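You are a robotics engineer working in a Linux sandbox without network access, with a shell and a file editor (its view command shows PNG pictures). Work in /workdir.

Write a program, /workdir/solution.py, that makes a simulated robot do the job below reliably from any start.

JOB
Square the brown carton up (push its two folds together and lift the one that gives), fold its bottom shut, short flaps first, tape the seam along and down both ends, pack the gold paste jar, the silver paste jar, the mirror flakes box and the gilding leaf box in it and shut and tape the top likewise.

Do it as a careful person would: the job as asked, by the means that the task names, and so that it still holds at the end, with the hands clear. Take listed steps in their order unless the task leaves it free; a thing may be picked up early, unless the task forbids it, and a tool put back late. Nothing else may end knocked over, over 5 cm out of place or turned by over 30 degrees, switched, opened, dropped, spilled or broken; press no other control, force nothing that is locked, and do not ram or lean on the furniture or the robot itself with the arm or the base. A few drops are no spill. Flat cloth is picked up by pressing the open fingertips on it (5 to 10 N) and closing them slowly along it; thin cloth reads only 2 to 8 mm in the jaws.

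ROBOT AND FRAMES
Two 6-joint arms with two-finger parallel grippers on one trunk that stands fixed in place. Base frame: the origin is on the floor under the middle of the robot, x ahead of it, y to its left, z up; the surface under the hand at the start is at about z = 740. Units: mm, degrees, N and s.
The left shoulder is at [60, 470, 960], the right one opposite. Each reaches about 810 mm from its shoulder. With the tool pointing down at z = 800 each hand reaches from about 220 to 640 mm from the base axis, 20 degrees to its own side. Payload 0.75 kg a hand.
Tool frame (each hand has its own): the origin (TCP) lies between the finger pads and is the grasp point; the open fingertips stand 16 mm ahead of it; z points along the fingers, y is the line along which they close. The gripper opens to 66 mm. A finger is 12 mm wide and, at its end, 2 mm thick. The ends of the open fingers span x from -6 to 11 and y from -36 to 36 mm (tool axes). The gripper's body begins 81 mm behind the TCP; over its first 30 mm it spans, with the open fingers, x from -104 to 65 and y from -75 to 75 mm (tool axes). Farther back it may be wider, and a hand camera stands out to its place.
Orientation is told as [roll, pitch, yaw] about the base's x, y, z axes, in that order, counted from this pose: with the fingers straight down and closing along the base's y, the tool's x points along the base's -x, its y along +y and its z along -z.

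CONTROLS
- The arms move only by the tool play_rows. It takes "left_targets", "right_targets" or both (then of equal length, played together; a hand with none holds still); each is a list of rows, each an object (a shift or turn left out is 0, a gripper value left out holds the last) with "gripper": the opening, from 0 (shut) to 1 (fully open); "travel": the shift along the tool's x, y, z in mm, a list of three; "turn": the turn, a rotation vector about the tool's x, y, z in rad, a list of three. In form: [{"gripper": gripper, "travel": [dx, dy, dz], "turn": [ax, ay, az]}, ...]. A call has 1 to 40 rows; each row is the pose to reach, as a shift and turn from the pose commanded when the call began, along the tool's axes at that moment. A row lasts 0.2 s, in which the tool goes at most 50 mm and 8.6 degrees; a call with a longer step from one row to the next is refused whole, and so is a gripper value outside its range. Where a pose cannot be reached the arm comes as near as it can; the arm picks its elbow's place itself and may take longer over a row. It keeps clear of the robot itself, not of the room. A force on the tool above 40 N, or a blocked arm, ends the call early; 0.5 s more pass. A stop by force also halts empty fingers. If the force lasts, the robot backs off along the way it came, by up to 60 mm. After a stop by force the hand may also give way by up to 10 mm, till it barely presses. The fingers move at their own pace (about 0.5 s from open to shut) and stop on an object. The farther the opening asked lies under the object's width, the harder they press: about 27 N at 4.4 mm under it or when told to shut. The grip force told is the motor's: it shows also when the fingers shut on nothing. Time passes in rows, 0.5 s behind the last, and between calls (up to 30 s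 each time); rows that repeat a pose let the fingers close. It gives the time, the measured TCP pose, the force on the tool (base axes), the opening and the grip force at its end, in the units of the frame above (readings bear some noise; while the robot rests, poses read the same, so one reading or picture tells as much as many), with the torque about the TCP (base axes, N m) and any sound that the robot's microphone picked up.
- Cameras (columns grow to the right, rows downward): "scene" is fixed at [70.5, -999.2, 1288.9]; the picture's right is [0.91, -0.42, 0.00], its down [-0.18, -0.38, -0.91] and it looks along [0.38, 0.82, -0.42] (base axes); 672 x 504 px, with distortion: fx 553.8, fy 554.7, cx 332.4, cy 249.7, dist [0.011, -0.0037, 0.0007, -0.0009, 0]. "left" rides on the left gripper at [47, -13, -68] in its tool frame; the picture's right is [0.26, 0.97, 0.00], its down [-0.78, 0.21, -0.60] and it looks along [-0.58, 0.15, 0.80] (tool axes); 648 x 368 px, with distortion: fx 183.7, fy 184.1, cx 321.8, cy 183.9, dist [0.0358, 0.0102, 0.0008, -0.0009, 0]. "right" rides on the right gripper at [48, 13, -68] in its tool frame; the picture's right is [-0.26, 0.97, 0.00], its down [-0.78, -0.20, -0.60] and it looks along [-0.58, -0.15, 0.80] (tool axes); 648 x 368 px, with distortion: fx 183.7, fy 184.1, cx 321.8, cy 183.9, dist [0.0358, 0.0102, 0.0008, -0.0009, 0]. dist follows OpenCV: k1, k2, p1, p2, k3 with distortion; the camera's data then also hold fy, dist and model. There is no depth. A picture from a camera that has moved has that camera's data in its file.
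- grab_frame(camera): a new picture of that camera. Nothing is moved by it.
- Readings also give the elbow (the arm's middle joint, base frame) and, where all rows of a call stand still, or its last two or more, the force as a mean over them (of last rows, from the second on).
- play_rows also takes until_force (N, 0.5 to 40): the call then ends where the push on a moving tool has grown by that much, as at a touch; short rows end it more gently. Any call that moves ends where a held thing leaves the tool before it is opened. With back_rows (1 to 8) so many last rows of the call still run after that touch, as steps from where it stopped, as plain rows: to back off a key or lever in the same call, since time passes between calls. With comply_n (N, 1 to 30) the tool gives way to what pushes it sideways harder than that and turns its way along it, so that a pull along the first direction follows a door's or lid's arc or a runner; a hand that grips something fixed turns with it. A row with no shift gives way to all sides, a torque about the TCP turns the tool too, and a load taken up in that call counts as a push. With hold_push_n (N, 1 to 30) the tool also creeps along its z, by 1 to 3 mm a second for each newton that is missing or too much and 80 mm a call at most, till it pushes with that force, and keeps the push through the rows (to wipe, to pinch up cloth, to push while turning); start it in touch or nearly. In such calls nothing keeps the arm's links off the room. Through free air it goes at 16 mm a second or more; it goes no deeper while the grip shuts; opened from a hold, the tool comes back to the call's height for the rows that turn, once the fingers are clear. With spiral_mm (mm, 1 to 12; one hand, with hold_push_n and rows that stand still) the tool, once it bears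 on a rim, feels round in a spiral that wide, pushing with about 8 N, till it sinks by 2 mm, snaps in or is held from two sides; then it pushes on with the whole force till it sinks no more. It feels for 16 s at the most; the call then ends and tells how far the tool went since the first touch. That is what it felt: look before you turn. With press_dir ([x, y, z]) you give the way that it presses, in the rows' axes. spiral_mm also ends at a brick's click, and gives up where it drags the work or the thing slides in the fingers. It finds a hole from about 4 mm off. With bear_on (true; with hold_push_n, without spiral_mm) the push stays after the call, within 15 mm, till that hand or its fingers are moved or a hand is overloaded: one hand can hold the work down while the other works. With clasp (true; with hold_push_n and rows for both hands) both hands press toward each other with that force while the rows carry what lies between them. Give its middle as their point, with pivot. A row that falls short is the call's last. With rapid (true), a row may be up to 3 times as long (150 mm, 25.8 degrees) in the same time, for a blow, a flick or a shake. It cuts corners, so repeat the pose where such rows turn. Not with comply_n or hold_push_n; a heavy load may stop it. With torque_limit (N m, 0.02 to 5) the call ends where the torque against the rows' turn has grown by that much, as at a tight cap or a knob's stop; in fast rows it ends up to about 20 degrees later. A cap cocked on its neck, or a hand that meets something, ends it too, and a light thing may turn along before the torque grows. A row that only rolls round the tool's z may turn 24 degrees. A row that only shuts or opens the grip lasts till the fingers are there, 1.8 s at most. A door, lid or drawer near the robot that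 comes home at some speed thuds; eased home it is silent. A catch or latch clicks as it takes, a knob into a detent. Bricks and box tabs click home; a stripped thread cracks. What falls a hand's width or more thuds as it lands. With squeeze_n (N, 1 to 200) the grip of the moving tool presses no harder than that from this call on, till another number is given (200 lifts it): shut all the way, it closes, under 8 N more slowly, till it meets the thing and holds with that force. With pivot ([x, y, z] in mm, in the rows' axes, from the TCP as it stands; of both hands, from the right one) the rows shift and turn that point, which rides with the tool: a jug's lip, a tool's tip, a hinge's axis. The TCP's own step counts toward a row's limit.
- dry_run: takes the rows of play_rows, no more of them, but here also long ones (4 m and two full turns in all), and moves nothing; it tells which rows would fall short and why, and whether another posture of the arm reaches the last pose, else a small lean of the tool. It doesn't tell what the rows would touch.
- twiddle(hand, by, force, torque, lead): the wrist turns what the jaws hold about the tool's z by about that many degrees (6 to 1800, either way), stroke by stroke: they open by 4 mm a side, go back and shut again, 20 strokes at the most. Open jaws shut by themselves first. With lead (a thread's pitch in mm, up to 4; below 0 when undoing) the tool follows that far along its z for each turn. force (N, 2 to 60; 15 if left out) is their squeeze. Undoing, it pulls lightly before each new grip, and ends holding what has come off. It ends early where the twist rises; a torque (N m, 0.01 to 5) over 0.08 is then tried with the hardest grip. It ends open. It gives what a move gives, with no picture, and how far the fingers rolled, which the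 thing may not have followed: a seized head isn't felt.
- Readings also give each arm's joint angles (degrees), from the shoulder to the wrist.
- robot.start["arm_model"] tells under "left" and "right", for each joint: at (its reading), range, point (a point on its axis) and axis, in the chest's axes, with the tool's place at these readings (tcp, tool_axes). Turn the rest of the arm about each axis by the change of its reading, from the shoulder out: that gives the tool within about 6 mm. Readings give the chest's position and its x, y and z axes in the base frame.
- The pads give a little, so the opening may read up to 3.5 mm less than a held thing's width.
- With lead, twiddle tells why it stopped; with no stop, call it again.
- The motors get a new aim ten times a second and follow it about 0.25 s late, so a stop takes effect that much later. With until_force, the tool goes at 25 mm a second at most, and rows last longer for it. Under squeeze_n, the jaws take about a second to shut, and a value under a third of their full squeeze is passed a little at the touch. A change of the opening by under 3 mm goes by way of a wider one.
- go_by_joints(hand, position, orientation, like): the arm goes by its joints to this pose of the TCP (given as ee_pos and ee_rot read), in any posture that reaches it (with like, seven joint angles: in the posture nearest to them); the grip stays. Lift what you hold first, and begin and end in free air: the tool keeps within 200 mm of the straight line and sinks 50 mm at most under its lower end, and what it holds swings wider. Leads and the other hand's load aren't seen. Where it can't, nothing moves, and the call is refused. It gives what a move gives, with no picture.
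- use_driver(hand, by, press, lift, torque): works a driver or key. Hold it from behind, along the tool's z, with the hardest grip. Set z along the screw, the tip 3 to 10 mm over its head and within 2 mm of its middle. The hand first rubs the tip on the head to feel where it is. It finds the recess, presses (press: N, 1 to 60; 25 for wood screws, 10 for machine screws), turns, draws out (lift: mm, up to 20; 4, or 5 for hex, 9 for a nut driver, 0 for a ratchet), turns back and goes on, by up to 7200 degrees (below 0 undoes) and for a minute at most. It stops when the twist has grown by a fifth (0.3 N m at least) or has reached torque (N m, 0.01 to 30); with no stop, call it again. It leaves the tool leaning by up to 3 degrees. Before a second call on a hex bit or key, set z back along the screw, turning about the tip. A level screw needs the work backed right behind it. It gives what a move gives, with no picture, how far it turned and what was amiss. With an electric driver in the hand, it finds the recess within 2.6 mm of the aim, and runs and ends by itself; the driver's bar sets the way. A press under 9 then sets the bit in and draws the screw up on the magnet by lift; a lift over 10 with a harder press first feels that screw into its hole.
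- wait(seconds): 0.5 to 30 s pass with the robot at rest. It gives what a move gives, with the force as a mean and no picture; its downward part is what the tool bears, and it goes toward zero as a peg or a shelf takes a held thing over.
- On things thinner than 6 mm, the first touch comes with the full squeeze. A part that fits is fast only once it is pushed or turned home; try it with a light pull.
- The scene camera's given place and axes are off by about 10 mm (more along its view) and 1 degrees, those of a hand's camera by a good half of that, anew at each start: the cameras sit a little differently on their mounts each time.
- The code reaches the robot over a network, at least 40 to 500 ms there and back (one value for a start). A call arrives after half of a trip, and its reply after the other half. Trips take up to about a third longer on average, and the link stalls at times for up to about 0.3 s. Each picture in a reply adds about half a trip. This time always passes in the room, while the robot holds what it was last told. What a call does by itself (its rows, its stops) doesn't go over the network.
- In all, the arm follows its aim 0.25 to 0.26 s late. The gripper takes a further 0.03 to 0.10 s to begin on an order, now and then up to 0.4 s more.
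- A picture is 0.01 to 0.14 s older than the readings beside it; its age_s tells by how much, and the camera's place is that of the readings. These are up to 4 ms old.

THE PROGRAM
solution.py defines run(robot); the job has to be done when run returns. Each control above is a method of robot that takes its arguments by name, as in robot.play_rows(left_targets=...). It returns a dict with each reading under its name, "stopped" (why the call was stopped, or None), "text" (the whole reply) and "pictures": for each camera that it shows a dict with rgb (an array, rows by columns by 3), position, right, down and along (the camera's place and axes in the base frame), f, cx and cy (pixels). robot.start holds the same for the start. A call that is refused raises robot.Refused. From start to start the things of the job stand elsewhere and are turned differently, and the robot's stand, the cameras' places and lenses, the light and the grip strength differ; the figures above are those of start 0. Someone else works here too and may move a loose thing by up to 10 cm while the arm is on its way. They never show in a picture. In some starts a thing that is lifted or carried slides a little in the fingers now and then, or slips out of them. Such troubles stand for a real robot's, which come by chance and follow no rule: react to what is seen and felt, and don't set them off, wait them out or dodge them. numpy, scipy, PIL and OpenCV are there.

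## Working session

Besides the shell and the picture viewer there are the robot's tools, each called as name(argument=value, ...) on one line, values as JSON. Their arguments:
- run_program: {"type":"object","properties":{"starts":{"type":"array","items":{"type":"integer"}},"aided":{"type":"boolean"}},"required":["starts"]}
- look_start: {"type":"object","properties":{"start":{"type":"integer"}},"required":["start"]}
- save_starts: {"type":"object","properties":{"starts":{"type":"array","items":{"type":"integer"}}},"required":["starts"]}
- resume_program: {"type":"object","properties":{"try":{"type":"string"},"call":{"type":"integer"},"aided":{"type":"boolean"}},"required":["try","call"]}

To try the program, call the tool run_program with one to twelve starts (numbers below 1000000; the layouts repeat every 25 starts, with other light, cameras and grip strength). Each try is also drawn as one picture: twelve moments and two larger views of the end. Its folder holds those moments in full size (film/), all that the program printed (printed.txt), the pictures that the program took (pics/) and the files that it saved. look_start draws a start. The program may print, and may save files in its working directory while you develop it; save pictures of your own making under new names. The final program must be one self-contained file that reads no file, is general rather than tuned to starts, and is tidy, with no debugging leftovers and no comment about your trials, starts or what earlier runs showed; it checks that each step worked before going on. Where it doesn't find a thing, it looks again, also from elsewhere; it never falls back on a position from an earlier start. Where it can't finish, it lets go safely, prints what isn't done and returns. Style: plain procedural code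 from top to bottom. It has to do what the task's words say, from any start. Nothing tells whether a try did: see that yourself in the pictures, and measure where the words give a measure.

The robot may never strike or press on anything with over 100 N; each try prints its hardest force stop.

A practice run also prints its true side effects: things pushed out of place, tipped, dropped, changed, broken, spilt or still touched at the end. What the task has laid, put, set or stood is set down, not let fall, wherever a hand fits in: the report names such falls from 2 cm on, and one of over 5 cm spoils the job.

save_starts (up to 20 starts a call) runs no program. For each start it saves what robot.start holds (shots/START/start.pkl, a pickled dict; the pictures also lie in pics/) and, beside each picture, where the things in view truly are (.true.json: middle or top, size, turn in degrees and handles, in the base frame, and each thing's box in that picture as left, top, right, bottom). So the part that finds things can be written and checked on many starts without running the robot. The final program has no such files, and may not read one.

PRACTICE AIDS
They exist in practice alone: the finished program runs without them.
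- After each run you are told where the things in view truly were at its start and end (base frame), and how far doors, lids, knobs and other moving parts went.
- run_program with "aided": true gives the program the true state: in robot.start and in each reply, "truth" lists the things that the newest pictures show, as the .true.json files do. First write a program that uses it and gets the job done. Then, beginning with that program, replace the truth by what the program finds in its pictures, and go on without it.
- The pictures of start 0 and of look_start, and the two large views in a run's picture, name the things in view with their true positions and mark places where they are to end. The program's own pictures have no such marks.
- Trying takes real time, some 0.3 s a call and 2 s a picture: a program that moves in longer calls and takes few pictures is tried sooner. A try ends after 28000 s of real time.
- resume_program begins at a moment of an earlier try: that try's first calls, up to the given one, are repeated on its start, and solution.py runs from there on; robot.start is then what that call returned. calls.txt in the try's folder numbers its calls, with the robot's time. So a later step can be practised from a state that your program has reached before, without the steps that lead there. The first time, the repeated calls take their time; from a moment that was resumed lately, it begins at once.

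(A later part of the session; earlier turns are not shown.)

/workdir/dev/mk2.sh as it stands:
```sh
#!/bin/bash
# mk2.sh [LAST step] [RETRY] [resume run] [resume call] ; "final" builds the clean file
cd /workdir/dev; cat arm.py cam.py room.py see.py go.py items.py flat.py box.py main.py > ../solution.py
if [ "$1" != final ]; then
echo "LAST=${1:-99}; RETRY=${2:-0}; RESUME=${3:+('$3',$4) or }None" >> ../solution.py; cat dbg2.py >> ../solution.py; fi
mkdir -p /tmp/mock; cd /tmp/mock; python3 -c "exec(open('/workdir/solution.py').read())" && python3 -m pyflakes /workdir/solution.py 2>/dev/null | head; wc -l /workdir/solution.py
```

```bash
cd /workdir/dev; cat box.py
```

```text
FINGERS = np.array([(x * (5.5 + 22.5 * t) - 3.5 * t, y * (2 + 26 * t), -61 * t) for t in np.linspace(0, 1, 31) for x in (-1, 1) for y in (-1, 1)])


def rim(at=None):
    """The middle of the standing carton's upper rim, and its axes: x along the seam, away from the robot."""
    at = S["at"] if at is None else at
    return vec(at[0], at[1], TABLE + (161.8 if S["stance"] == "on its flaps" else 92.8)), rot(Z, at[2])


def on_flap(hinge, out, R, angle, radius, gap):
    """Shut fingers on the outside of a flap that is bent by angle, and the push that it takes there; in the rim's axes."""
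    c, s = cs(angle)
    along, normal, points = Z * c - out * s, out * c + Z * s, FINGERS @ R.T
    lift = 1 + gap - (points @ normal)[points @ along + radius <= FLAP].min()
    return tip(hinge + radius * along + lift * normal, R), -normal * ramp(angle, 10, 90)


def short_flap(hand, angle, gap=0):
    tilt = (2, np.interp(angle, [0, 90, 130], [-38, -30, -21]), 50) if hand == "left" else (26, -8, 67)
    return on_flap(vec(101.7 * SIDE[hand], 13 if hand == "left" else 42, -3.9), SIDE[hand] * X, slant(np.eye(3), *tilt), angle, 38 + gap, gap)


def long_flap(hand, angle, gap=0):
    u = np.interp(angle, [55, 70], [35, 20]) if hand == "right" else -20
    return on_flap(vec(u, -71.7 * SIDE[hand], 0), -SIDE[hand] * Y, slant(np.eye(3), 45 * SIDE[hand], -10, 90 * SIDE[hand]),
                   angle, np.interp(angle, [-40, -15, 55], [50, 62, 48]), gap)


def at_flaps(flap, hands, angle, gap=0, lift=0, aside=0):
    return {h: compose(rim(), nudge(flap(h, angle, gap)[0], vec(0, -SIDE[h] * aside, lift, 0, 0, 0))) for h in hands}


def fold(flap, hands, a, b, force=0, step=7):
    angles = np.linspace(a, b, abs(b - a) // step + 2)[1:]
    play({h: solve(h, [compose(rim(), flap(h, angle)[0]) for angle in angles]) for h in hands},
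         push={h: force * rim()[1] @ flap(h, b)[1] for h in hands})


def pause(seconds):
    S["last"] = S["robot"].wait(seconds=seconds)


def lift_off(hands, mm):
    move({h: up(aim(h), mm) for h in hands}, push={h: 0 * Z for h in hands})


def shut_flaps():
    """Crease the short flaps, hold them down while the first long flap folds over them, then fold the second."""
    shut = {h: 0 for h in BOTH}
    if S["at"][6:].min() < -25:
        angle = int(S["at"][6:].min())
        approach_carton(lambda: at_flaps(long_flap, BOTH, angle, 0, 70, 45), shut)
        move(at_flaps(long_flap, BOTH, angle, 0, 0, 45))
        move(at_flaps(long_flap, BOTH, angle), mm=8)
        fold(long_flap, BOTH, angle, 15)
        fold(long_flap, BOTH, 15, -30, 0, 12)
        lift_off(BOTH, 70)
        set_bends(0, -6)
        find_carton()
    deep = 140 if S["stance"] == "on its flaps" else 130
    approach_carton(lambda: at_flaps(short_flap, BOTH, -8, 14, 15, 45), shut)
    move(at_flaps(short_flap, BOTH, -8, 4), mm=15)
    fold(short_flap, BOTH, -8, 80, 4)
    fold(short_flap, BOTH, 80, deep, 6)
    pause(3)
    fold(short_flap, BOTH, deep, 55, 0, 12)
    lift_off(BOTH, 65)
    set_bends(75, S["at"][6:].mean())
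    find_carton()

    def holder(z):
        return {"left": compose(rim(), tip(vec(0, 25, z - 3.9), slant(np.eye(3), -8, 0, 90)))}
    travel({**at_flaps(long_flap, ["right"], -25, 10, 50), **holder(95)}, {"left": 1, "right": 0})
    move({**at_flaps(long_flap, ["right"], -25, 6), **holder(40)}, mm=20)
    settle("left")
    move(holder(-15), mm=5, push={"left": -3 * Z})
    fold(long_flap, ["right"], -25, 62, 5)
    move(holder(30), mm=12, push={"left": 0 * Z})
    move(holder(95))
    fold(long_flap, ["right"], 62, 70, 5)
    set_carton(S["stance"], np.r_[S["at"][:4], 88, 88, 70, S["at"][7]])
    travel(at_flaps(long_flap, ["left"], -25, 16, 50), shut)
    move(at_flaps(long_flap, ["left"], -25, 12))
    fold(long_flap, ["left"], -25, 70, 4)
    fold(long_flap, BOTH, 70, 90, 11, 4)
    pause(5)
    proud = max(tool(h)[0][2] - aim(h)[0][2] for h in BOTH)
    fold(long_flap, BOTH, 90, 25, 0, 10)
    lift_off(BOTH, 50)
    set_bends(88, 45)
    find_carton()
    if proud > 10 or S["at"][6:].min() < 30:
        raise Trouble("the flaps didn't fold down")


GUN_HOLD = tip(GUN_GRIP - 24 * Z, frame(vec(cs(39)[1], 0, -cs(39)[0]), -Y))
GUN_SAG = compose((GUN_GRIP - 24 * Z, rot(Y, 8)), (24 * Z - GUN_GRIP, np.eye(3)))


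def gun_grasp(at):
    """The hand on the gun's handle; a little askew where the wrist needs it, which the jaws put right by turning the gun."""
    for skew in 0, 4, -4, 8, -8, 12, -12:
        pose = compose(gun_on_table(at), tip(GUN_GRIP - 24 * Z, rot(Z, skew) @ GUN_HOLD[1]))
        path = trace("right", [up(pose, z) for z in range(0, 61, 10)])
        if path and ease(path) > 4:
            return pose
    raise Trouble("I can't reach the tape gun")


def take_gun():
    for _ in range(4):
        before = S["gun"]
        travel({"right": up(gun_grasp(before), 62)}, {"right": 0.8})
        S["gun"] = find("tape gun", before, fit_gun, spot_gun, look("right"))
        pose = gun_grasp(S["gun"])
        if steps(aim("right"), up(pose, 62), 10, 6) < 1:
            break
    else:
        raise Trouble("I can't get at the tape gun")
    move({"right": up(pose, 48)})
    settle("right", within=3)
    move({"right": up(pose, 10)}, mm=15)
    settle("right")
    move({"right": pose}, mm=4)
    settle("right")
    if not 17 < jaws("right", 0) < 27:
        jaws("right", 0.8)
        raise Trouble("I didn't get hold of the tape gun")
    G = S["gun in hand"] = compose(inverse(GUN_HOLD), GUN_SAG)
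    S["load"]["right"] = 0.45, G[0] + 20 * G[1][:, 0]
    S["holds"]["right"], S["home"] = "gun", ("right", "gun", S["gun"], pose)
    S["held"]["right"] = np.array([np.r_[G[0] + G[1] @ vec(x, y, 0), r] for x, y, r in ((-135, -17, 22), (36, 8, 58), (125, -40, 36))])
    move({"right": up(pose, 50)}, mm=7)


def put_gun_back():
    pose = S["home"][3]
    travel({"right": up(pose, 55)})
    move({"right": up(pose, 35)}, mm=8)
    S["load"]["right"] = 0.2, S["load"]["right"][1]
    move({"right": pose}, mm=5)
    S["load"]["right"], S["holds"]["right"], S["held"]["right"] = (0.0, np.zeros(3)), None, np.zeros((0, 4))
    jaws("right", 0.8)
    move({"right": up(pose, 62)})


def roller_at(x, z, pitch, slack=0, aside=0):
    """The right hand's goal that puts the gun's roller at x along the seam and z over it. pitch is the gun's, and slack
    is how far it has turned in the fingers under the push."""
    c, s = cs(pitch)
    R = np.column_stack([vec(-c, 0, s), vec(-s, 0, -c), -Y])
    turned = compose(S["gun in hand"], (GUN_GRIP - rot(Z, slack) @ GUN_GRIP, rot(Z, slack)))
    return {"right": compose(rim(), compose((vec(x, -aside, z + BOARD) - R @ ROLLER, R), inverse(turned)))}


def heard(sound):
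    return sound in str(S["last"].get("heard"))


def tape_seam():
    """The left hand holds the flaps down while the gun rolls up the far end, along the seam and down the near end, and cuts."""
    def across(z):
        return {"left": compose(rim(), tip(vec(-30, 0, z + BOARD), frame(vec(cs(50)[1], 0, -cs(50)[0]), Y), (9, 0, 16)))}

    def beside(u, z):
        return {"left": tip(rim()[0] + rim()[1] @ vec(u, 58, z + BOARD), frame(vec(0, -cs(62)[1], -cs(62)[0]), X), (9, 0, 16))}
    take_gun()
    approach_carton(lambda: {**across(85), **roller_at(160, -25, -100, aside=60)}, {"left": 1})
    ahead = rim()[1][:, 0]
    settle("left")
    move(across(2), mm=6, push={"left": -8 * Z})
    move(across(-1), mm=1, push={"left": -16 * Z})
    move(roller_at(150, -52, -100), mm=20)
    move(roller_at(125, -52, -100), mm=10)
    settle("right")
    for x, force in (94, 7), (88, 9), (80, 11):
        move(roller_at(x, -52, -100), mm=3, push={"right": -force * ahead})
        move(roller_at(x, -25, -100), mm=3)
        if heard("rip"):
            break
    else:
        raise Trouble("the tape didn't stick")
    move(roller_at(x, -3, -100), mm=3)
    move(roller_at(109, 10, -100), mm=2, push={"right": -ahead - 2 * Z})
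    move(roller_at(98, 12, -100), mm=2, push={"right": -6 * Z})
    move(roller_at(41, 11, -106, 6), mm=5, push={"right": -8 * Z})
    move(across(40), mm=10, push={"left": 0 * Z})
    set_bends(90, 90)
    travel(beside(0, 35), {"left": 0})
    move(beside(0, -1), mm=4, push={"left": -16 * Z})
    move(roller_at(-85, 11, -106, 6), mm=6)
    move(roller_at(-98, 11, -140, 6), mm=10, deg=3)
    move(roller_at(-100, 12, -140, -6), mm=5, deg=2, push={"right": 0 * Z})
    for x, z, pitch in (-122, 8, -140), (-127, -5, -141), (-122, -16, -143):
        move(roller_at(x, z, pitch, -3), mm=4)
    move(roller_at(-113, -24, -143, -6), mm=3, push={"right": 5 * ahead})
    move(roller_at(-113, -45, -143, -6), mm=4)
    for pitch in -135, -128, -120, -112, -104:
        move(roller_at(-114 - 0.3 * max(0, pitch + 132), -41, pitch, -6), mm=10, deg=3)
        if heard("snap"):
            break
    else:
        raise Trouble("the tape wasn't cut")
    move(roller_at(-145, -41, -125, -3), mm=8, push={"right": 0 * Z})
    move(roller_at(-140, 60, -100))
    lift_off(["left"], 40)
    travel({"left": REST["left"]})
    put_gun_back()
    find_carton()
    if S["at"][6:].min() < 72:
        raise Trouble("the tape doesn't hold the flaps")


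def turn_over():
    """Clasp the long walls between the open hands and turn the carton end over end onto its taped bottom."""
    def clasp(angle, way, gap=0, lift=0):
        at = S["at"][:3] + (WORK - S["at"][:3]) * ramp(angle, 0, 120)
        F, T = rot(Z, at[2]), rot(Y, way * angle)
        low = min((T @ vec(x, 0, z))[2] for x in (-104, 104) for z in (-92, 73.3))
        c, s = cs(np.interp(angle, [0, 180], [22, -37]))
        return {h: compose((vec(at[0], at[1], TABLE - low + lift), F),
                           tip(-SIDE[h] * (73.4 + gap + 5.5 * abs(s)) * Y, T @ frame(vec(0, SIDE[h] * c, -s), -SIDE[h] * X))) for h in BOTH}

    def easy(way):
        return min(ease(q) if q else -99 for q in (trace(h, [clasp(a, way, 0, 42)[h] for a in angles]) for h in BOTH))
    angles = range(0, 181, 4)
    way = max((1, -1), key=easy)
    approach_carton(lambda: clasp(0, way, 40, 40), {h: 1 for h in BOTH})
    move(clasp(0, way, 10))
    settle(*BOTH)
    move(clasp(0, way), mm=3)
    hold(BOTH, 3, push={h: 12 * SIDE[h] * rim()[1][:, 1] for h in BOTH})
    move(clasp(0, way, 0, 42), mm=5)
    play({h: solve(h, [clasp(a, way, 0, 42)[h] for a in angles]) for h in BOTH}, push={h: 12 * SIDE[h] * rim(WORK)[1][:, 1] for h in BOTH})
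    move(clasp(180, way), mm=3)
    move(clasp(180, way, 20), mm=5, push={h: 0 * Z for h in BOTH})
    move(clasp(180, way, 60, 130))
    set_carton("upright", np.r_[WORK, 90, 0, 0, 0, 0])
    find_carton()


def splay():
    """Bend the long top flaps outward, so that the hands get in."""
    def flaps(angle, lift=0):
        c, s = cs(angle)
        return {h: compose(rim(), tip(vec(0, -SIDE[h] * (70 + 48 * s), 48 * c + lift), slant(np.eye(3), 15 * SIDE[h], 0, 0), (3.5, 33 * SIDE[h], 16)))
                for h in BOTH}
    approach_carton(lambda: flaps(-25, 60), {h: 1 for h in BOTH})
    move(flaps(-25), mm=15)
    play({h: solve(h, [flaps(a)[h] for a in range(-19, 101, 7)]) for h in BOTH})
    pause(2)
    play({h: solve(h, [flaps(a)[h] for a in range(88, 39, -12)]) for h in BOTH})
    lift_off(BOTH, 90)
    set_bends(0, -54)
    find_carton()
    if S["at"][6:].max() > -35:
        raise Trouble("the top flaps don't stay open")


def pack(name):
    """Set an item in the middle of the carton and push it to its end: the jars side by side at the near end, the boxes beyond."""
    def plan():
        if not any(grasps(name, S["items"][name], things(name), True)) and parking(name, WORK_ZONE, []):
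            put_aside(name, WORK_ZONE, [])
        for upright in True, False:
            for way in grasps(name, S["items"][name], things(name), upright):
                return way, None
        raise Trouble(f"I can't get at the {name}")

    def inside(u, z):
        return {hand: compose((rim()[0] * (1, 1, 0), rim()[1]), tip(vec(u, w * (z < 100), TABLE + ITEMS[name][2] - 9 + z),
                                                                    slant(np.eye(3), SIDE[hand] * (lean if z < 100 else 18), 0, 90 * SIDE[hand])))}
    hand, _ = take_item(name, plan)
    end = -1 if "jar" in name else int(name != list(ITEMS)[-1])
    if "box" in name:
        w, lean = 15 * SIDE[hand], 14
    else:
        w, lean = (-22 * SIDE[hand], 0) if S["jar side"] == SIDE[hand] else (36 * SIDE[hand], 18)
    travel(inside(0, 165))
    settle(hand)
    move(inside(0, 25), mm=20)
    settle(hand)
    move(inside(19 * end, 22), mm=8)
    let_go(hand, inside(19 * end, 0)[hand])
    if "jar" in name:
        S["jar side"] = np.sign(w)
    if end:
        move(inside(19 * end, 28), mm=12)
        move(inside(-18 * end, 28), mm=15, grip={hand: 0})
        move(inside(-18 * end, 0), mm=12)
        move(inside(18 * end, 0), mm=6)
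        move(inside(3 * end, 0))
        for opening in 0.6, 0.8, 1, 0.5:
            jaws(hand, opening)
    move(inside(0, 30))
    move(inside(0, 165))
    find_carton()


STEPS = [("look the table over", survey), ("square the carton up", square_up), ("stand it bottom up", stand_up),
         ("fold the bottom shut", shut_flaps), ("tape the bottom", tape_seam), ("turn it over", turn_over), ("open the top", splay),
         *[("pack the " + name, partial(pack, name)) for name in ITEMS], ("fold the top shut", shut_flaps), ("tape the top", tape_seam)]
```

```bash
cd /workdir/dev; ./mk2.sh 99 0; cat o.sh
```

```text
1751 /workdir/solution.py
#!/bin/bash
date; cut -c1-240 $(ls -d /workdir/runs/*/ | tail -1)out.txt | sed "s/${1:-B}:[^ ]* //; s/ton\[.*wall [0-9.]*//; s/v \[.*//"
```

run_program(starts=[50,51,53,55], aided=true)

```text
start 50: the program ran to its end; ended at 290 s after 148 calls; force stops 0; side effects: none; picture: runs/044_start50/film.png
truly, at the start (base frame, mm): gold paste jar middle [598.0, 205.0, 758.0], turned -50.0 degrees; brown carton inside top [293.0, -78.0, 813.0], turned -74.0 degrees; silver paste jar middle [368.0, 260.0, 758.0], turned -60.0 degrees; mirror flakes box middle [598.0, 105.0, 757.0], turned -165.0 degrees; gilding leaf box middle [406.0, 113.0, 754.0], turned -152.0 degrees; brown carton left wall middle [323.0, -38.0, 748.0], turned to 2.0 degrees (shut 90.0, open 0.0); brown carton back wall middle [371.0, -202.0, 751.0], turned to 178.0 degrees (shut 90.0, open 0.0); brown carton left bottom flap middle [248.0, -60.0, 748.0], turned to 0.0 degrees (shut 90.0, open 0.0); brown carton front bottom flap middle [253.0, -90.0, 742.0], turned to 0.0 degrees (shut 90.0, open 0.0); brown carton left top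 flap middle [397.0, -17.0, 748.0], turned to 0.0 degrees (shut 90.0, open 0.0); brown carton front top flap middle [409.0, -44.0, 742.0], turned to 0.0 degrees (shut 90.0, open 0.0); brown carton back bottom flap middle [293.0, -224.0, 751.0], turned to 0.0 degrees (shut 90.0, open 0.0); brown carton back top flap middle [449.0, -179.0, 751.0], turned to 0.0 degrees (shut 90.0, open 0.0); brown carton right wall middle [379.0, -231.0, 744.0], turned to 2.0 degrees (shut 90.0, open 0.0); brown carton right bottom flap middle [305.0, -252.0, 744.0], turned to -0.0 degrees (shut 90.0, open 0.0); brown carton right top flap middle [454.0, -209.0, 744.0], turned to -0.0 degrees (shut 90.0, open 0.0)
truly, at the end (base frame, mm): brown carton middle [399.0, 105.0, 856.0], turned 176.0 degrees; gold paste jar middle [598.0, 205.0, 758.0], turned -50.0 degrees; brown carton inside top [394.0, 34.0, 896.0], turned 176.0 degrees; mirror flakes box middle [598.0, 105.0, 757.0], turned -165.0 degrees; gilding leaf box middle [495.0, 214.0, 754.0], turned 149.0 degrees; brown carton front bottom flap middle [399.0, 105.0, 938.0], turned to 1.3 degrees (shut 90.0, open 0.0); brown carton right bottom flap middle [325.0, 38.0, 908.0], turned to 74.9 degrees (shut 90.0, open 0.0); brown carton back bottom flap middle [387.0, -37.0, 938.0], turned to 1.4 degrees (shut 90.0, open 0.0); brown carton right wall middle [291.0, 41.0, 856.0], turned to 89.1 degrees (shut 90.0, open 0.0); brown carton left bottom flap middle [459.0, 29.0, 904.0], turned to 80.6 degrees (shut 90.0, open 0.0); brown carton back wall middle [387.0, -38.0, 856.0], turned to 90.9 degrees (shut 90.0, open 0.0); brown carton left wall middle [494.0, 26.0, 856.0], turned to 89.1 degrees (shut 90.0, open 0.0); brown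 carton right top flap middle [291.0, 41.0, 779.0], turned to 0.0 degrees (shut 90.0, open 0.0); brown carton front top flap middle [399.0, 104.0, 775.0], turned to 1.7 degrees (shut 90.0, open 0.0); brown carton back top flap middle [387.0, -37.0, 775.0], turned to 0.7 degrees (shut 90.0, open 0.0); brown carton left top flap middle [494.0, 26.0, 779.0], turned to 0.0 degrees (shut 90.0, open 0.0)
truly, parts that move: brown carton left wall turns from 90 (shut) to 0 (open) degrees: 2 at the start, 2 to 135 on the way, 89.1 at the end; brown carton back wall turns from 90 (shut) to 0 (open) degrees: 178 at the start, 45 to 178 on the way, 90.9 at the end; brown carton left bottom flap turns from 90 (shut) to 0 (open) degrees: 0 at the start, 0 to 139.2 on the way, 80.6 at the end; brown carton front bottom flap turns from 90 (shut) to 0 (open) degrees: 0 at the start, -0.5 to 14.6 on the way, 1.3 at the end; brown carton left top flap turns from 90 (shut) to 0 (open) degrees: 0 at the start, 0 to 0 on the way, 0 at the end; brown carton front top flap turns from 90 (shut) to 0 (open) degrees: 0 at the start, 0 to 2.3 on the way, 1.7 at the end; brown carton back bottom flap turns from 90 (shut) to 0 (open) degrees: 0 at the start, -9.6 to 2.7 on the way, 1.4 at the end; brown carton back top flap turns from 90 (shut) to 0 (open) degrees: 0 at the start, -1.7 to 0.7 on the way, 0.7 at the end
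halt

start 51: the program ran to its end; ended at 186 s after 126 calls; force stops 1, the hardest at 40 N; side effects: kit carton is still touched; picture: runs/044_start51/film.png
truly, at the start (base frame, mm): gold paste jar middle [563.0, 130.0, 758.0], turned 138.0 degrees; brown carton inside top [387.0, -211.0, 813.0], turned -39.0 degrees; silver paste jar middle [474.0, 141.0, 758.0], turned 152.0 degrees; mirror flakes box middle [506.0, -13.0, 757.0], turned -113.0 degrees; gilding leaf box middle [374.0, 139.0, 754.0], turned 121.0 degrees; brown carton left bottom flap middle [340.0, -222.0, 748.0], turned to 0.0 degrees (shut 90.0, open 0.0); brown carton left wall middle [389.0, -162.0, 748.0], turned to 2.0 degrees (shut 90.0, open 0.0); brown carton front bottom flap middle [361.0, -244.0, 742.0], turned to 0.0 degrees (shut 90.0, open 0.0); brown carton left top flap middle [438.0, -102.0, 748.0], turned to 0.0 degrees (shut 90.0, open 0.0); brown carton front top flap middle [463.0, -118.0, 742.0], turned to 0.0 degrees (shut 90.0, open 0.0); brown carton back bottom flap middle [469.0, -332.0, 751.0], turned to 0.0 degrees (shut 90.0, open 0.0); brown carton back wall middle [521.0, -269.0, 751.0], turned to 178.0 degrees (shut 90.0, open 0.0); brown carton right bottom flap middle [495.0, -348.0, 744.0], turned to -0.0 degrees (shut 90.0, open 0.0); brown carton back top flap middle [572.0, -206.0, 751.0], turned to 0.0 degrees (shut 90.0, open 0.0); brown carton right top flap middle [593.0, -228.0, 744.0], turned to -0.0 degrees (shut 90.0, open 0.0); red tape gun middle [429.0, -476.0, 769.0], turned 22.0 degrees
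truly, at the end (base frame, mm): brown carton middle [406.0, -110.0, 742.0], turned -100.0 degrees; gold paste jar middle [563.0, 130.0, 758.0], turned 138.0 degrees; silver paste jar middle [471.0, 178.0, 758.0], turned 155.0 degrees; mirror flakes box middle [260.0, 160.0, 757.0], turned -107.0 degrees; gilding leaf box middle [643.0, 187.0, 754.0], turned 154.0 degrees; brown carton left wall middle [412.0, -80.0, 748.0], turned to 2.0 degrees (shut 90.0, open 0.0); brown carton right wall middle [375.0, -277.0, 744.0], turned to 2.0 degrees (shut 90.0, open 0.0); brown carton left bottom flap middle [335.0, -66.0, 748.0], turned to 0.0 degrees (shut 90.0, open 0.0); brown carton left top flap middle [488.0, -95.0, 748.0], turned to 0.0 degrees (shut 90.0, open 0.0); brown carton right top flap middle [451.0, -291.0, 744.0], turned to -0.0 degrees (shut 90.0, open 0.0); brown carton back wall middle [381.0, -248.0, 751.0], turned to 178.0 degrees (shut 90.0, open 0.0); brown carton right bottom flap middle [299.0, -263.0, 744.0], turned to 0.0 degrees (shut 90.0, open 0.0); red tape gun middle [429.0, -476.0, 769.0], turned 22.0 degrees; brown carton front bottom flap middle [326.0, -95.0, 742.0], turned to 0.1 degrees (shut 90.0, open 0.0); brown carton front top flap middle [486.0, -125.0, 742.0], turned to 0.1 degrees (shut 90.0, open 0.0); brown carton back top flap middle [461.0, -262.0, 751.0], turned to 0.0 degrees (shut 90.0, open 0.0)
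truly, parts that move: brown carton left bottom flap turns from 90 (shut) to 0 (open) degrees: 0 at the start, 0 to 0 on the way, 0 at the end; brown carton left wall turns from 90 (shut) to 0 (open) degrees: 2 at the start, 2 to 2 on the way, 2 at the end; brown carton front bottom flap turns from 90 (shut) to 0 (open) degrees: 0 at the start, 0 to 0.1 on the way, 0.1 at the end; brown carton left top flap turns from 90 (shut) to 0 (open) degrees: 0 at the start, 0 to 0 on the way, 0 at the end; brown carton front top flap turns from 90 (shut) to 0 (open) degrees: 0 at the start, 0 to 0.1 on the way, 0.1 at the end; brown carton back bottom flap turns from 90 (shut) to 0 (open) degrees: 0 at the start, 0 to 0 on the way, 0 at the end; brown carton back wall turns from 90 (shut) to 0 (open) degrees: 178 at the start, 178 to 178 on the way, 178 at the end; brown carton right bottom flap turns from 90 (shut) to 0 (open) degrees: -0 at the start, -0 to -0 on the way, 0 at the end
halt

start 53: the program ran to its end; ended at 364 s after 201 calls; force stops 0; side effects: none; picture: runs/044_start53/film.png
truly, at the start (base frame, mm): brown carton middle [456.0, -247.0, 742.0], turned -28.0 degrees; gold paste jar middle [372.0, -47.0, 758.0], turned 172.0 degrees; brown carton inside top [437.0, -282.0, 813.0], turned -28.0 degrees; silver paste jar middle [566.0, -46.0, 758.0], turned 27.0 degrees; mirror flakes box middle [453.0, -38.0, 757.0], turned -89.0 degrees; gilding leaf box middle [463.0, 127.0, 754.0], turned -19.0 degrees; brown carton left bottom flap middle [393.0, -302.0, 748.0], turned to 0.0 degrees (shut 90.0, open 0.0); brown carton front bottom flap middle [418.0, -319.0, 742.0], turned to 0.0 degrees (shut 90.0, open 0.0); brown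 carton left wall middle [429.0, -233.0, 748.0], turned to 2.0 degrees (shut 90.0, open 0.0); brown carton left top flap middle [465.0, -164.0, 748.0], turned to 0.0 degrees (shut 90.0, open 0.0); brown carton back bottom flap middle [542.0, -384.0, 751.0], turned to 0.0 degrees (shut 90.0, open 0.0); brown carton front top flap middle [493.0, -175.0, 742.0], turned to 0.0 degrees (shut 90.0, open 0.0); brown carton back wall middle [580.0, -312.0, 751.0], turned to 178.0 degrees (shut 90.0, open 0.0); brown carton right bottom flap middle [571.0, -394.0, 744.0], turned to -0.0 degrees (shut 90.0, open 0.0); red tape gun middle [501.0, -562.0, 769.0], turned 20.0 degrees; brown carton back top flap middle [617.0, -240.0, 751.0], turned to 0.0 degrees (shut 90.0, open 0.0)
truly, at the end (base frame, mm): brown carton middle [403.0, 106.0, 856.0], turned 170.0 degrees; brown carton inside top [390.0, 35.0, 896.0], turned 170.0 degrees; silver paste jar middle [568.0, 202.0, 758.0], turned 44.0 degrees; mirror flakes box middle [562.0, 102.0, 757.0], turned -77.0 degrees; gilding leaf box middle [478.0, 171.0, 754.0], turned -35.0 degrees; brown carton front bottom flap middle [402.0, 106.0, 938.0], turned to 0.7 degrees (shut 90.0, open 0.0); brown carton right bottom flap middle [324.0, 48.0, 906.0], turned to 78.2 degrees (shut 90.0, open 0.0); brown carton back bottom flap middle [377.0, -35.0, 938.0], turned to 1.4 degrees (shut 90.0, open 0.0); brown carton right wall middle [290.0, 54.0, 856.0], turned to 90.1 degrees (shut 90.0, open 0.0); brown carton left bottom flap middle [455.0, 23.0, 905.0], turned to 78.9 degrees (shut 90.0, open 0.0); brown carton back wall middle [377.0, -35.0, 856.0], turned to 89.9 degrees (shut 90.0, open 0.0); brown carton right top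 flap middle [290.0, 54.0, 779.0], turned to 0.0 degrees (shut 90.0, open 0.0); brown carton left wall middle [490.0, 17.0, 856.0], turned to 90.1 degrees (shut 90.0, open 0.0); brown carton front top flap middle [402.0, 105.0, 775.0], turned to 1.5 degrees (shut 90.0, open 0.0); brown carton back top flap middle [377.0, -36.0, 775.0], turned to -0.6 degrees (shut 90.0, open 0.0); brown carton left top flap middle [490.0, 17.0, 779.0], turned to 0.0 degrees (shut 90.0, open 0.0)
truly, parts that move: brown carton left bottom flap turns from 90 (shut) to 0 (open) degrees: 0 at the start, 0 to 136.6 on the way, 78.9 at the end; brown carton front bottom flap turns from 90 (shut) to 0 (open) degrees: 0 at the start, 0 to 9.9 on the way, 0.7 at the end; brown carton left wall turns from 90 (shut) to 0 (open) degrees: 2 at the start, 2 to 135 on the way, 90.1 at the end; brown carton left top flap turns from 90 (shut) to 0 (open) degrees: 0 at the start, 0 to 0 on the way, 0 at the end; brown carton back bottom flap turns from 90 (shut) to 0 (open) degrees: 0 at the start, -10.2 to 3 on the way, 1.4 at the end; brown carton front top flap turns from 90 (shut) to 0 (open) degrees: 0 at the start, 0 to 4.1 on the way, 1.5 at the end; brown carton back wall turns from 90 (shut) to 0 (open) degrees: 178 at the start, 45 to 178 on the way, 89.9 at the end; brown carton right bottom flap turns from 90 (shut) to 0 (open) degrees: -0 at the start, -0 to 135.3 on the way, 78.2 at the end
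halt

start 55: the program ran to its end; ended at 219 s after 129 calls; force stops 0; side effects: none; picture: runs/044_start55/film.png
truly, at the start (base frame, mm): brown carton middle [350.0, -120.0, 742.0], turned -85.0 degrees; gold paste jar middle [514.0, 111.0, 758.0], turned 76.0 degrees; brown carton inside top [310.0, -123.0, 813.0], turned -85.0 degrees; silver paste jar middle [278.0, 116.0, 758.0], turned 64.0 degrees; mirror flakes box middle [611.0, 84.0, 757.0], turned 2.0 degrees; gilding leaf box middle [560.0, -101.0, 754.0], turned -116.0 degrees; brown carton back wall middle [362.0, -259.0, 751.0], turned to 178.0 degrees (shut 90.0, open 0.0); brown carton back bottom flap middle [281.0, -266.0, 751.0], turned to 0.0 degrees (shut 90.0, open 0.0); brown carton back top flap middle [443.0, -252.0, 751.0], turned to 0.0 degrees (shut 90.0, open 0.0); brown carton left wall middle [347.0, -90.0, 748.0], turned to 2.0 degrees (shut 90.0, open 0.0); brown carton left top flap middle [424.0, -83.0, 748.0], turned to 0.0 degrees (shut 90.0, open 0.0); brown carton front bottom flap middle [269.0, -126.0, 742.0], turned to 0.0 degrees (shut 90.0, open 0.0); brown carton left bottom flap middle [270.0, -96.0, 748.0], turned to 0.0 degrees (shut 90.0, open 0.0); brown carton front top flap middle [431.0, -113.0, 742.0], turned to 0.0 degrees (shut 90.0, open 0.0); red tape gun middle [450.0, -538.0, 769.0], turned 3.0 degrees
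truly, at the end (base frame, mm): brown carton middle [412.0, 57.0, 856.0], turned 165.0 degrees; gold paste jar middle [514.0, 111.0, 758.0], turned 76.0 degrees; brown carton inside top [394.0, -13.0, 896.0], turned 165.0 degrees; silver paste jar middle [283.0, 159.0, 758.0], turned 42.0 degrees; mirror flakes box middle [611.0, 84.0, 757.0], turned 2.0 degrees; gilding leaf box middle [553.0, -178.0, 754.0], turned -150.0 degrees; brown carton back bottom flap middle [370.0, -80.0, 938.0], turned to 0.2 degrees (shut 90.0, open 0.0); brown carton front bottom flap middle [412.0, 57.0, 938.0], turned to 0.1 degrees (shut 90.0, open 0.0); brown carton right bottom flap middle [325.0, 4.0, 910.0], turned to 71.0 degrees (shut 90.0, open 0.0); brown carton back wall middle [370.0, -81.0, 856.0], turned to 92.8 degrees (shut 90.0, open 0.0); brown carton right wall middle [292.0, 14.0, 856.0], turned to 87.2 degrees (shut 90.0, open 0.0); brown carton left bottom flap middle [456.0, -27.0, 904.0], turned to 80.9 degrees (shut 90.0, open 0.0); brown carton left wall middle [489.0, -38.0, 856.0], turned to 87.2 degrees (shut 90.0, open 0.0); brown carton back top flap middle [370.0, -81.0, 775.0], turned to -0.1 degrees (shut 90.0, open 0.0); brown carton right top flap middle [292.0, 14.0, 779.0], turned to -0.0 degrees (shut 90.0, open 0.0); brown carton front top flap middle [412.0, 56.0, 775.0], turned to 1.7 degrees (shut 90.0, open 0.0)
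truly, parts that move: brown carton back wall turns from 90 (shut) to 0 (open) degrees: 178 at the start, 45 to 178 on the way, 92.8 at the end; brown carton back bottom flap turns from 90 (shut) to 0 (open) degrees: 0 at the start, -10 to 0.2 on the way, 0.2 at the end; brown carton back top flap turns from 90 (shut) to 0 (open) degrees: 0 at the start, -0.5 to 0 on the way, -0.1 at the end; brown carton left wall turns from 90 (shut) to 0 (open) degrees: 2 at the start, 2 to 135 on the way, 87.2 at the end; brown carton left top flap turns from 90 (shut) to 0 (open) degrees: 0 at the start, 0 to 0 on the way, 0 at the end; brown carton front bottom flap turns from 90 (shut) to 0 (open) degrees: 0 at the start, 0 to 0.1 on the way, 0.1 at the end; brown carton left bottom flap turns from 90 (shut) to 0 (open) degrees: 0 at the start, 0 to 140.4 on the way, 80.9 at the end; brown carton front top flap turns from 90 (shut) to 0 (open) degrees: 0 at the start, 0 to 1.8 on the way, 1.7 at the end
halt
```

```bash
cd /workdir; cat > dev/o.sh <<'E'
#!/bin/bash
# o.sh run [grep pattern]
for d in /workdir/runs/$1*/; do echo "--- $(basename $d)"; grep -E "${2:-.}" $d/out.txt | cut -c1-${W:-200}; done
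E
dev/o.sh 044
```

```text
--- 044_start50
== #2 2s look the table over C[331 -67 -74 2 6 0] B:0,-0,0,0 T:0,-0,0,0 
calibrated [-0.3  1.   0.9] 0.96
  #27 gun [442 -460 -4] moved[2 0 0] sh0.61 err[-1.  -1.5  0.7]
  #27 gol survey:893 [598 211 22] moved[0 0 0] sh0.41 err[4 1 0]
  #27 mir survey:893 [598 111 195] moved[0 0 0] sh0.70 err[3 1 -1]
  #27 gil survey:893 [405 117 29] moved[0 0 0] sh0.92 err[2 2 0]
  #27 sil survey:893 [365 264 -5] moved[0 0 0] sh0.91 err[2 2 0]
== #27 40s square the carton up C[331 -66 -73 2 6 0] B:0,-0,,0 T:0,-0,,0 
  #29 gil slide_flat:1205>put_aside:1069>take_item:1009>find:903 [402 118 29] moved[-2 1 0] sh0.93 err[-1 3 0]
  #39 gil slide_flat:1205>put_aside:1076>find:903 [492 220 -30] moved[2 0 0] sh0.93 err[2 3 0]
  #43 fit slide_flat:1207 w1 [331 -64 -73 2] sh0.85 err[ 0.2  2.1 -0.2  0.1] 
  #52 fit find_carton:946 w1 [430 -2 -77 2] sh0.94 err[ 1.6 -0.1 -0.1  0.1] 
  #56 fit raise_fold:1221 w1 [431 -1 -77 2] sh0.83 err[ 2.7  1.  -0.4 -0.1] 
  #76 fit find_carton:946 w1 [438 -19 -76 78] sh0.87 err[ 1.9  1.2  0.1 -0.4] 
  #80 fit raise_fold:1221 w1 [439 -17 -76 82] sh0.96 err[3.2 3.2 0.4 3.6] 
  #100 fit find_carton:946 w1 [432 11 -75 89] sh0.90 err[1.8 0.8 0.  0.3] 
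== #100 185s stand it bottom up C[430 10 -75 88 74 0] B:0,0,0,0 T:0,0,0,0 
  #104 fit stand_up:1269 w1 [432 11 -75 89] sh0.82 err[2.  0.4 0.1 0.8] 
#108 JOINTS stand_up:1277 right [53 28 60 -3 95 34] [52 29 67 0 84 67]
  #115 fit stand_up:1281>find_carton:946 w1 [381 -10 -15 93 -1 -1 1 -2] sh0.87 err[ 1.2  0.6 -0.6  0.6] B:0,0,0,0 T:0,0,1,0
== #115 216s fold the bottom shut C[379 -11 -14 92 116 0] B:0,0,0,0 T:0,0,1,0 
  #119 fit shut_flaps:1344 w1 [374 -10 -12 91 -1 -1 1 -1] sh0.73 err[-5.1  1.1  2.3 -1.6] B:0,0,0,0 T:0,0,1,0
  #129 fit shut_flaps:1352>find_carton:946 w1 [386 -13 -16 93 75 73 -1 -2] sh0.80 err[ 0.7  0.  -0.3  0.3] B:81,75,-0,-0 T:0,0,2,-0
  #148 fit shut_flaps:1374>find_carton:946 w1 [392 -5 -18 89 88 88 29 47] sh0.20 err[  1.1 -40.1 -14.6  -1.6] B:81,75,1,1 T:0,0,2,1
  #148 fit shut_flaps:1374>find_carton:946 w3 [391 37 -4 91 88 86 40 40] sh0.75 err[ 0.5  1.4 -0.5 -0.4] B:81,75,1,1 T:0,0,2,1
TROUBLE Trouble("the flaps didn't fold down") [('shut_flaps', 1376)]
END C[391 35 -3 91 116 0] B:81,75,1,1 T:0,0,2,1  real 359 calls 148 sim 288.4
--- 044_start51
== #2 2s look the table over C[412 -181 -39 2 6 0] B:0,-0,0,0 T:0,-0,0,0 
calibrated [-0.9  0.7  0.1] 0.96
  #27 gun [428 -475 23] moved[-2 5 3] sh0.67 err[-0.6  0.1  1.1]
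  #27 gol survey:893 [563 131 18] moved[0 0 0] sh0.32 err[1 0 0]
  #31 gol survey:895>find:908 [562 132 1] moved[0 0 0] sh0.51 err[0 2 0]
  #31 mir survey:893 [505 -11 67] moved[0 0 0] sh0.92 err[0 1 0]
  #31 gil survey:893 [373 141 122] moved[0 0 0] sh0.92 err[1 2 1]
  #31 sil survey:893 [474 144 -21] moved[0 0 0] sh0.93 err[2 2 0]
== #31 49s square the carton up C[411 -180 -39 2 6 0] B:0,-0,0,0 T:0,-0,0,0 
  #33 mir slide_flat:1205>put_aside:1069>take_item:1009>find:903 [502 -12 68] moved[-2 -1 1] sh0.85 err[-2 0 1]
  #43 mir slide_flat:1205>put_aside:1076>find:903 [306 -330 -22] moved[-4 0 -1] sh0.88 err[-2 0 0]
  #47 fit slide_flat:1207 w1 [411 -180 -39 2] sh0.96 err[ 0.2  0.  -0.  -0.1] 
  #56 fit find_carton:946 w1 [344 -126 -40 2] sh0.94 err[-0.3 -0.4  0.   0.3] 
  #58 sil slide_flat:1205>put_aside:1069>take_item:1009>find:903 [473 144 -24] moved[-1 1 -3] sh0.86 err[1 3 0]
  #68 sil slide_flat:1205>put_aside:1076>find:903 [470 179 -32] moved[0 -1 4] sh0.81 err[0 1 0]
  #70 mir slide_flat:1205>put_aside:1069>take_item:1009>find:903 [305 -329 -22] moved[0 0 0] sh0.70 err[-2 0 0]
  #80 mir slide_flat:1205>put_aside:1076>find:903 [269 79 69] moved[-1 -1 0] sh0.62 err[-2 -1 0]
  #82 mir slide_flat:1205>put_aside:1069>take_item:1009>find:903 [272 81 69] moved[3 1 0] sh0.81 err[1 0 0]
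  #92 mir slide_flat:1205>put_aside:1076>find:903 [260 161 -107] moved[0 1 0] sh0.88 err[1 0 0]
  #96 fit slide_flat:1207 w1 [345 -125 -40 2] sh0.92 err[ 0.1  0.6 -0.2 -0.2] 
  #105 fit find_carton:946 w1 [407 -104 -101 2] sh0.95 err[ 0.6  0.6  0.2 -0.1] 
  #107 gil put_aside:1069>take_item:1009>find:903 [373 142 122] moved[0 0 0] sh0.84 err[0 2 0]
  #117 gil put_aside:1076>find:903 [641 190 -26] moved[1 0 0] sh0.71 err[0 2 0]
  #121 fit raise_fold:1221 w1 [407 -105 -101 2] sh0.89 err[ 0.5 -0.7  0.   0.1] 
#124 STOPPED raise_fold:1234 stopped in row 4 (right hand): the force on the tool passed its limit at 40 N (the readings are from after the stop); the commanded pose is now the measured one
TROUBLE Trouble('stopped in row 4 (right hand): the force on the tool passed its limit at 40 N (the readings are from after the stop); the commanded pose is now the measured one') [('square_up', 1262)
END C[405 -109 -100 2 6 0] B:0,0,0, T:0,-0,0,0  real 218 calls 126 sim 185.5
--- 044_start53
== #2 2s look the table over C[456 -247 -28 2 6 0] B:0,-0,0,0 T:0,,0,0 
calibrated [-1.8 -3.5  0. ] 0.93
  #27 gun [500 -566 22] moved[0 4 2] sh0.54 err[ 0.3 -0.2  2. ]
  #27 gol survey:893 [374 -50 -28] moved[0 0 0] sh0.56 err[3 1 0]
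  #27 mir survey:893 [452 -39 89] moved[0 0 0] sh0.84 err[1 2 -2]
  #27 gil survey:893 [464 127 161] moved[0 0 0] sh0.90 err[3 4 0]
  #27 sil survey:893 [565 -47 21] moved[0 0 0] sh0.86 err[1 2 0]
== #27 39s square the carton up C[454 -250 -28 2 6 0] B:0,-0,0,0 T:0,,0,0 
  #29 gil slide_flat:1205>put_aside:1069>take_item:1009>find:903 [464 126 160] moved[0 -1 -1] sh0.91 err[3 2 -1]
  #39 gil slide_flat:1205>put_aside:1076>find:903 [478 169 -35] moved[-2 -1 0] sh0.93 err[2 2 0]
  #41 sil slide_flat:1205>put_aside:1069>take_item:1009>find:903 [565 -49 19] moved[1 -2 -2] sh0.77 err[1 1 0]
  #51 sil slide_flat:1205>put_aside:1076>find:903 [572 199 -18] moved[2 -1 10] sh0.58 err[6 0 0]
  #53 mir slide_flat:1205>put_aside:1069>take_item:1009>find:903 [449 -38 90] moved[-3 1 1] sh0.91 err[-2 4 -1]
  #63 mir slide_flat:1205>put_aside:1076>find:903 [560 102 -78] moved[0 2 9] sh0.83 err[0 3 -1]
  #65 gol slide_flat:1205>put_aside:1069>take_item:1009>find:903 [370 -48 -26] moved[-3 2 2] sh0.65 err[0 3 0]
  #75 gol slide_flat:1205>put_aside:1076>find:903 [380 200 -42] moved[0 0 -2] sh0.58 err[3 3 0]
  #79 fit slide_flat:1207 w1 [454 -250 -28 2] sh0.94 err[ 0.4  0.8 -0.   0.4] 
  #88 fit find_carton:946 w1 [372 -140 -30 2] sh0.97 err[0.2 0.6 0.  0.2] 
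  #92 fit slide_flat:1207 w1 [372 -138 -31 2] sh0.90 err[-0.1  2.6 -0.5  0.2] 
  #101 fit find_carton:946 w1 [411 -103 -77 2] sh0.92 err[ 0.5  0.9 -0.2  0.2] 
  #105 fit raise_fold:1221 w1 [412 -103 -77 2] sh0.79 err[1.6 1.3 0.  0.4] 
  #128 fit find_carton:946 w1 [417 -113 -77 74] sh0.90 err[ 1.   1.1  0.3 -0.4] 
  #132 fit raise_fold:1221 w1 [419 -112 -77 79] sh0.94 err[3.  3.  0.3 4.4] 
  #153 fit find_carton:946 w1 [405 -64 -76 88] sh0.95 err[1.2 1.1 0.2 0.5] 
== #153 263s stand it bottom up C[404 -66 -76 88 74 0] B:0,0,0,0 T:0,0,0,0 
  #157 fit stand_up:1269 w1 [404 -64 -76 90] sh0.80 err[ 0.5  1.4 -0.1  2.6] 
#161 JOINTS stand_up:1277 right [53 22 69 -4 91 34] [52 29 67 0 84 68]
  #168 fit stand_up:1281>find_carton:946 w1 [382 -7 -16 93 -1 -1 2 -5] sh0.80 err[ 0.7  0.5 -0.7 -0.2] B:0,0,0,0 T:0,0,1,0
== #168 292s fold the bottom shut C[381 -8 -15 93 116 0] B:0,0,0,0 T:0,0,1,0 
  #172 fit shut_flaps:1344 w1 [383 -5 -15 92 -5 2 2 -2] sh0.84 err[ 2.4  2.7  0.4 -1.4] B:0,0,0,0 T:0,0,1,0
  #182 fit shut_flaps:1352>find_carton:946 w1 [383 -12 -19 93 75 72 -1 -4] sh0.87 err[ 0.5  0.1  0.1 -0.2] B:79,78,0,0 T:0,0,2,-0
  #201 fit shut_flaps:1374>find_carton:946 w1 [389 33 -10 89 88 86 45 45] sh0.66 err[ 0.8  0.8  0.2 -0.5] B:79,78,1,1 T:0,0,2,-1
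  #201 fit shut_flaps:1374>find_carton:946 w3 [389 33 -10 89 88 86 44 45] sh0.72 err[ 0.8  0.8  0.3 -0.4] B:79,78,1,1 T:0,0,2,-1
TROUBLE Trouble("the flaps didn't fold down") [('shut_flaps', 1376)]
END C[388 32 -10 90 116 0] B:79,78,1,1 T:0,0,2,-1  real 489 calls 201 sim 362.6
--- 044_start55
== #2 2s look the table over C[350 -120 -85 2 7 0] B:0,,0,0 T:0,,0,0 
calibrated [-1.9 -2.5 -0.2] 0.97
  #27 gun [447 -542 4] moved[-3 8 8] sh0.67 err[ 0.6 -1.1  1.6]
  #27 gol survey:893 [513 113 7] moved[0 0 0] sh0.63 err[1 5 0]
  #27 mir survey:893 [612 85 182] moved[0 0 0] sh0.70 err[2 5 0]
  #27 gil survey:893 [559 -103 64] moved[0 0 0] sh0.95 err[1 2 0]
  #27 sil survey:893 [276 121 -10] moved[0 0 0] sh0.59 err[0 7 0]
== #27 34s square the carton up C[348 -122 -85 2 7 0] B:0,,0,0 T:0,,0,0 
  #29 sil put_aside:1069>take_item:1009>find:903 [276 119 -6] moved[-1 -2 4] sh0.93 err[-1 5 0]
  #39 sil put_aside:1076>find:903 [281 163 -67] moved[1 3 13] sh0.91 err[-1 6 0]
  #41 gil put_aside:1069>take_item:1009>find:903 [558 -104 64] moved[-2 -2 0] sh0.79 err[0 0 0]
  #51 gil put_aside:1076>find:903 [550 -181 30] moved[0 -1 0] sh0.91 err[-1 0 1]
  #55 fit raise_fold:1221 w1 [348 -122 -85 3] sh0.85 err[-0.1  0.1 -0.   0.6] 
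  #75 fit find_carton:946 w1 [351 -133 -85 74] sh0.79 err[ 0.9 -0.2  0.1 -0.1] 
  #79 fit raise_fold:1221 w1 [350 -132 -85 75] sh0.90 err[ 0.6  0.7 -0.5  0.7] 
  #100 fit find_carton:946 w1 [351 -133 -84 91] sh0.23 err[ 10.5 -92.8   0.4   3.9] 
  #100 fit find_carton:946 w3 [341 -40 -84 87] sh0.78 err[ 0.6  0.   0.3 -0.1] 
== #100 167s stand it bottom up C[341 -40 -84 87 74 0] B:0,-0,0,0 T:0,-0,,0 
  #104 fit stand_up:1269 w1 [340 -33 -84 83] sh0.80 err[-0.7  7.3  0.1 -3.3] 
#108 JOINTS stand_up:1277 right [56 22 70 -4 91 39] [53 29 68 0 83 68]
  #115 fit stand_up:1281>find_carton:946 w1 [386 -12 -15 94 -1 1 -1 1] sh0.84 err[ 0.1 -0.5  0.3  0.3] B:0,-0,0,0 T:0,-0,1,-0
== #115 195s fold the bottom shut C[385 -12 -15 94 116 0] B:0,-0,0,0 T:0,-0,1,-0 
  #119 fit shut_flaps:1344 w1 [385 -13 -15 94 -1 1 -1 1] sh0.80 err[-0.1 -0.7  0.3 -0.4] B:0,-0,0,0 T:0,-0,1,
  #129 fit shut_flaps:1352>find_carton:946 w1 [390 -14 -15 93 81 76 -2 2] sh0.77 err[0.3 0.2 0.  0.2] B:81,71,0,0 T:,-0,2,-0
TROUBLE Trouble('the left hand has no clear way to [ 397.   15. 1008.] -999') [('shut_flaps', 1356), ('travel', 835), ('route', 826)]
END C[389 -15 -15 93 116 0] B:81,71,0,0 T:,-0,2,-0  real 270 calls 129 sim 219.0
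```

```bash
cd /workdir; sed -n '/^#53 /,/^#101 /p' runs/044_start55/trace.txt | cut -c1-190 | sed 's/ B:.*//' ; echo; sed -n '/^#122 /,/^#126 /p' runs/044_start51/trace.txt | cut -c1-200
```

```text
#122 181s raise_fold:1231 L[433 13 760]e[0 0 0]F[-8 7 3]w0 R[362 -364 763]e[1 0 0]F[-4 -1 3]w11 C[406 -105 -101 2 6 0] B:0,0,, T:0,-0,0,0  
#123 182s raise_fold:1233 L[433 12 752]e[1 1 -2]F[-8 8 4]w0 R[362 -362 758]e[0 0 1]F[-8 -1 9]w10 C[406 -105 -101 2 6 0] B:0,0,, T:0,-0,0,0  
>> #124 STOPPED raise_fold:1234 stopped in row 4 (right hand): the force on the tool passed its limit at 40 N (the readings are from after the stop); the commanded pose is now the measured one
#124 184s raise_fold:1234 L[424 0 753]e[-7 -4 -1]F[1 -1 0]w0 R[363 -362 758]e[0 -7 1]F[-2 -2 5]w10 C[405 -110 -101 2 6 0] B:0,0,0, T:0,-0,0,0  
#125 185s raise_fold:1234 C[405 -109 -100 2 6 0] B:0,0,0, T:0,-0,0,0  
#126 186s raise_fold:1234 C[405 -109 -100 2 6 0] B:0,0,0, T:0,-0,0,0  
```

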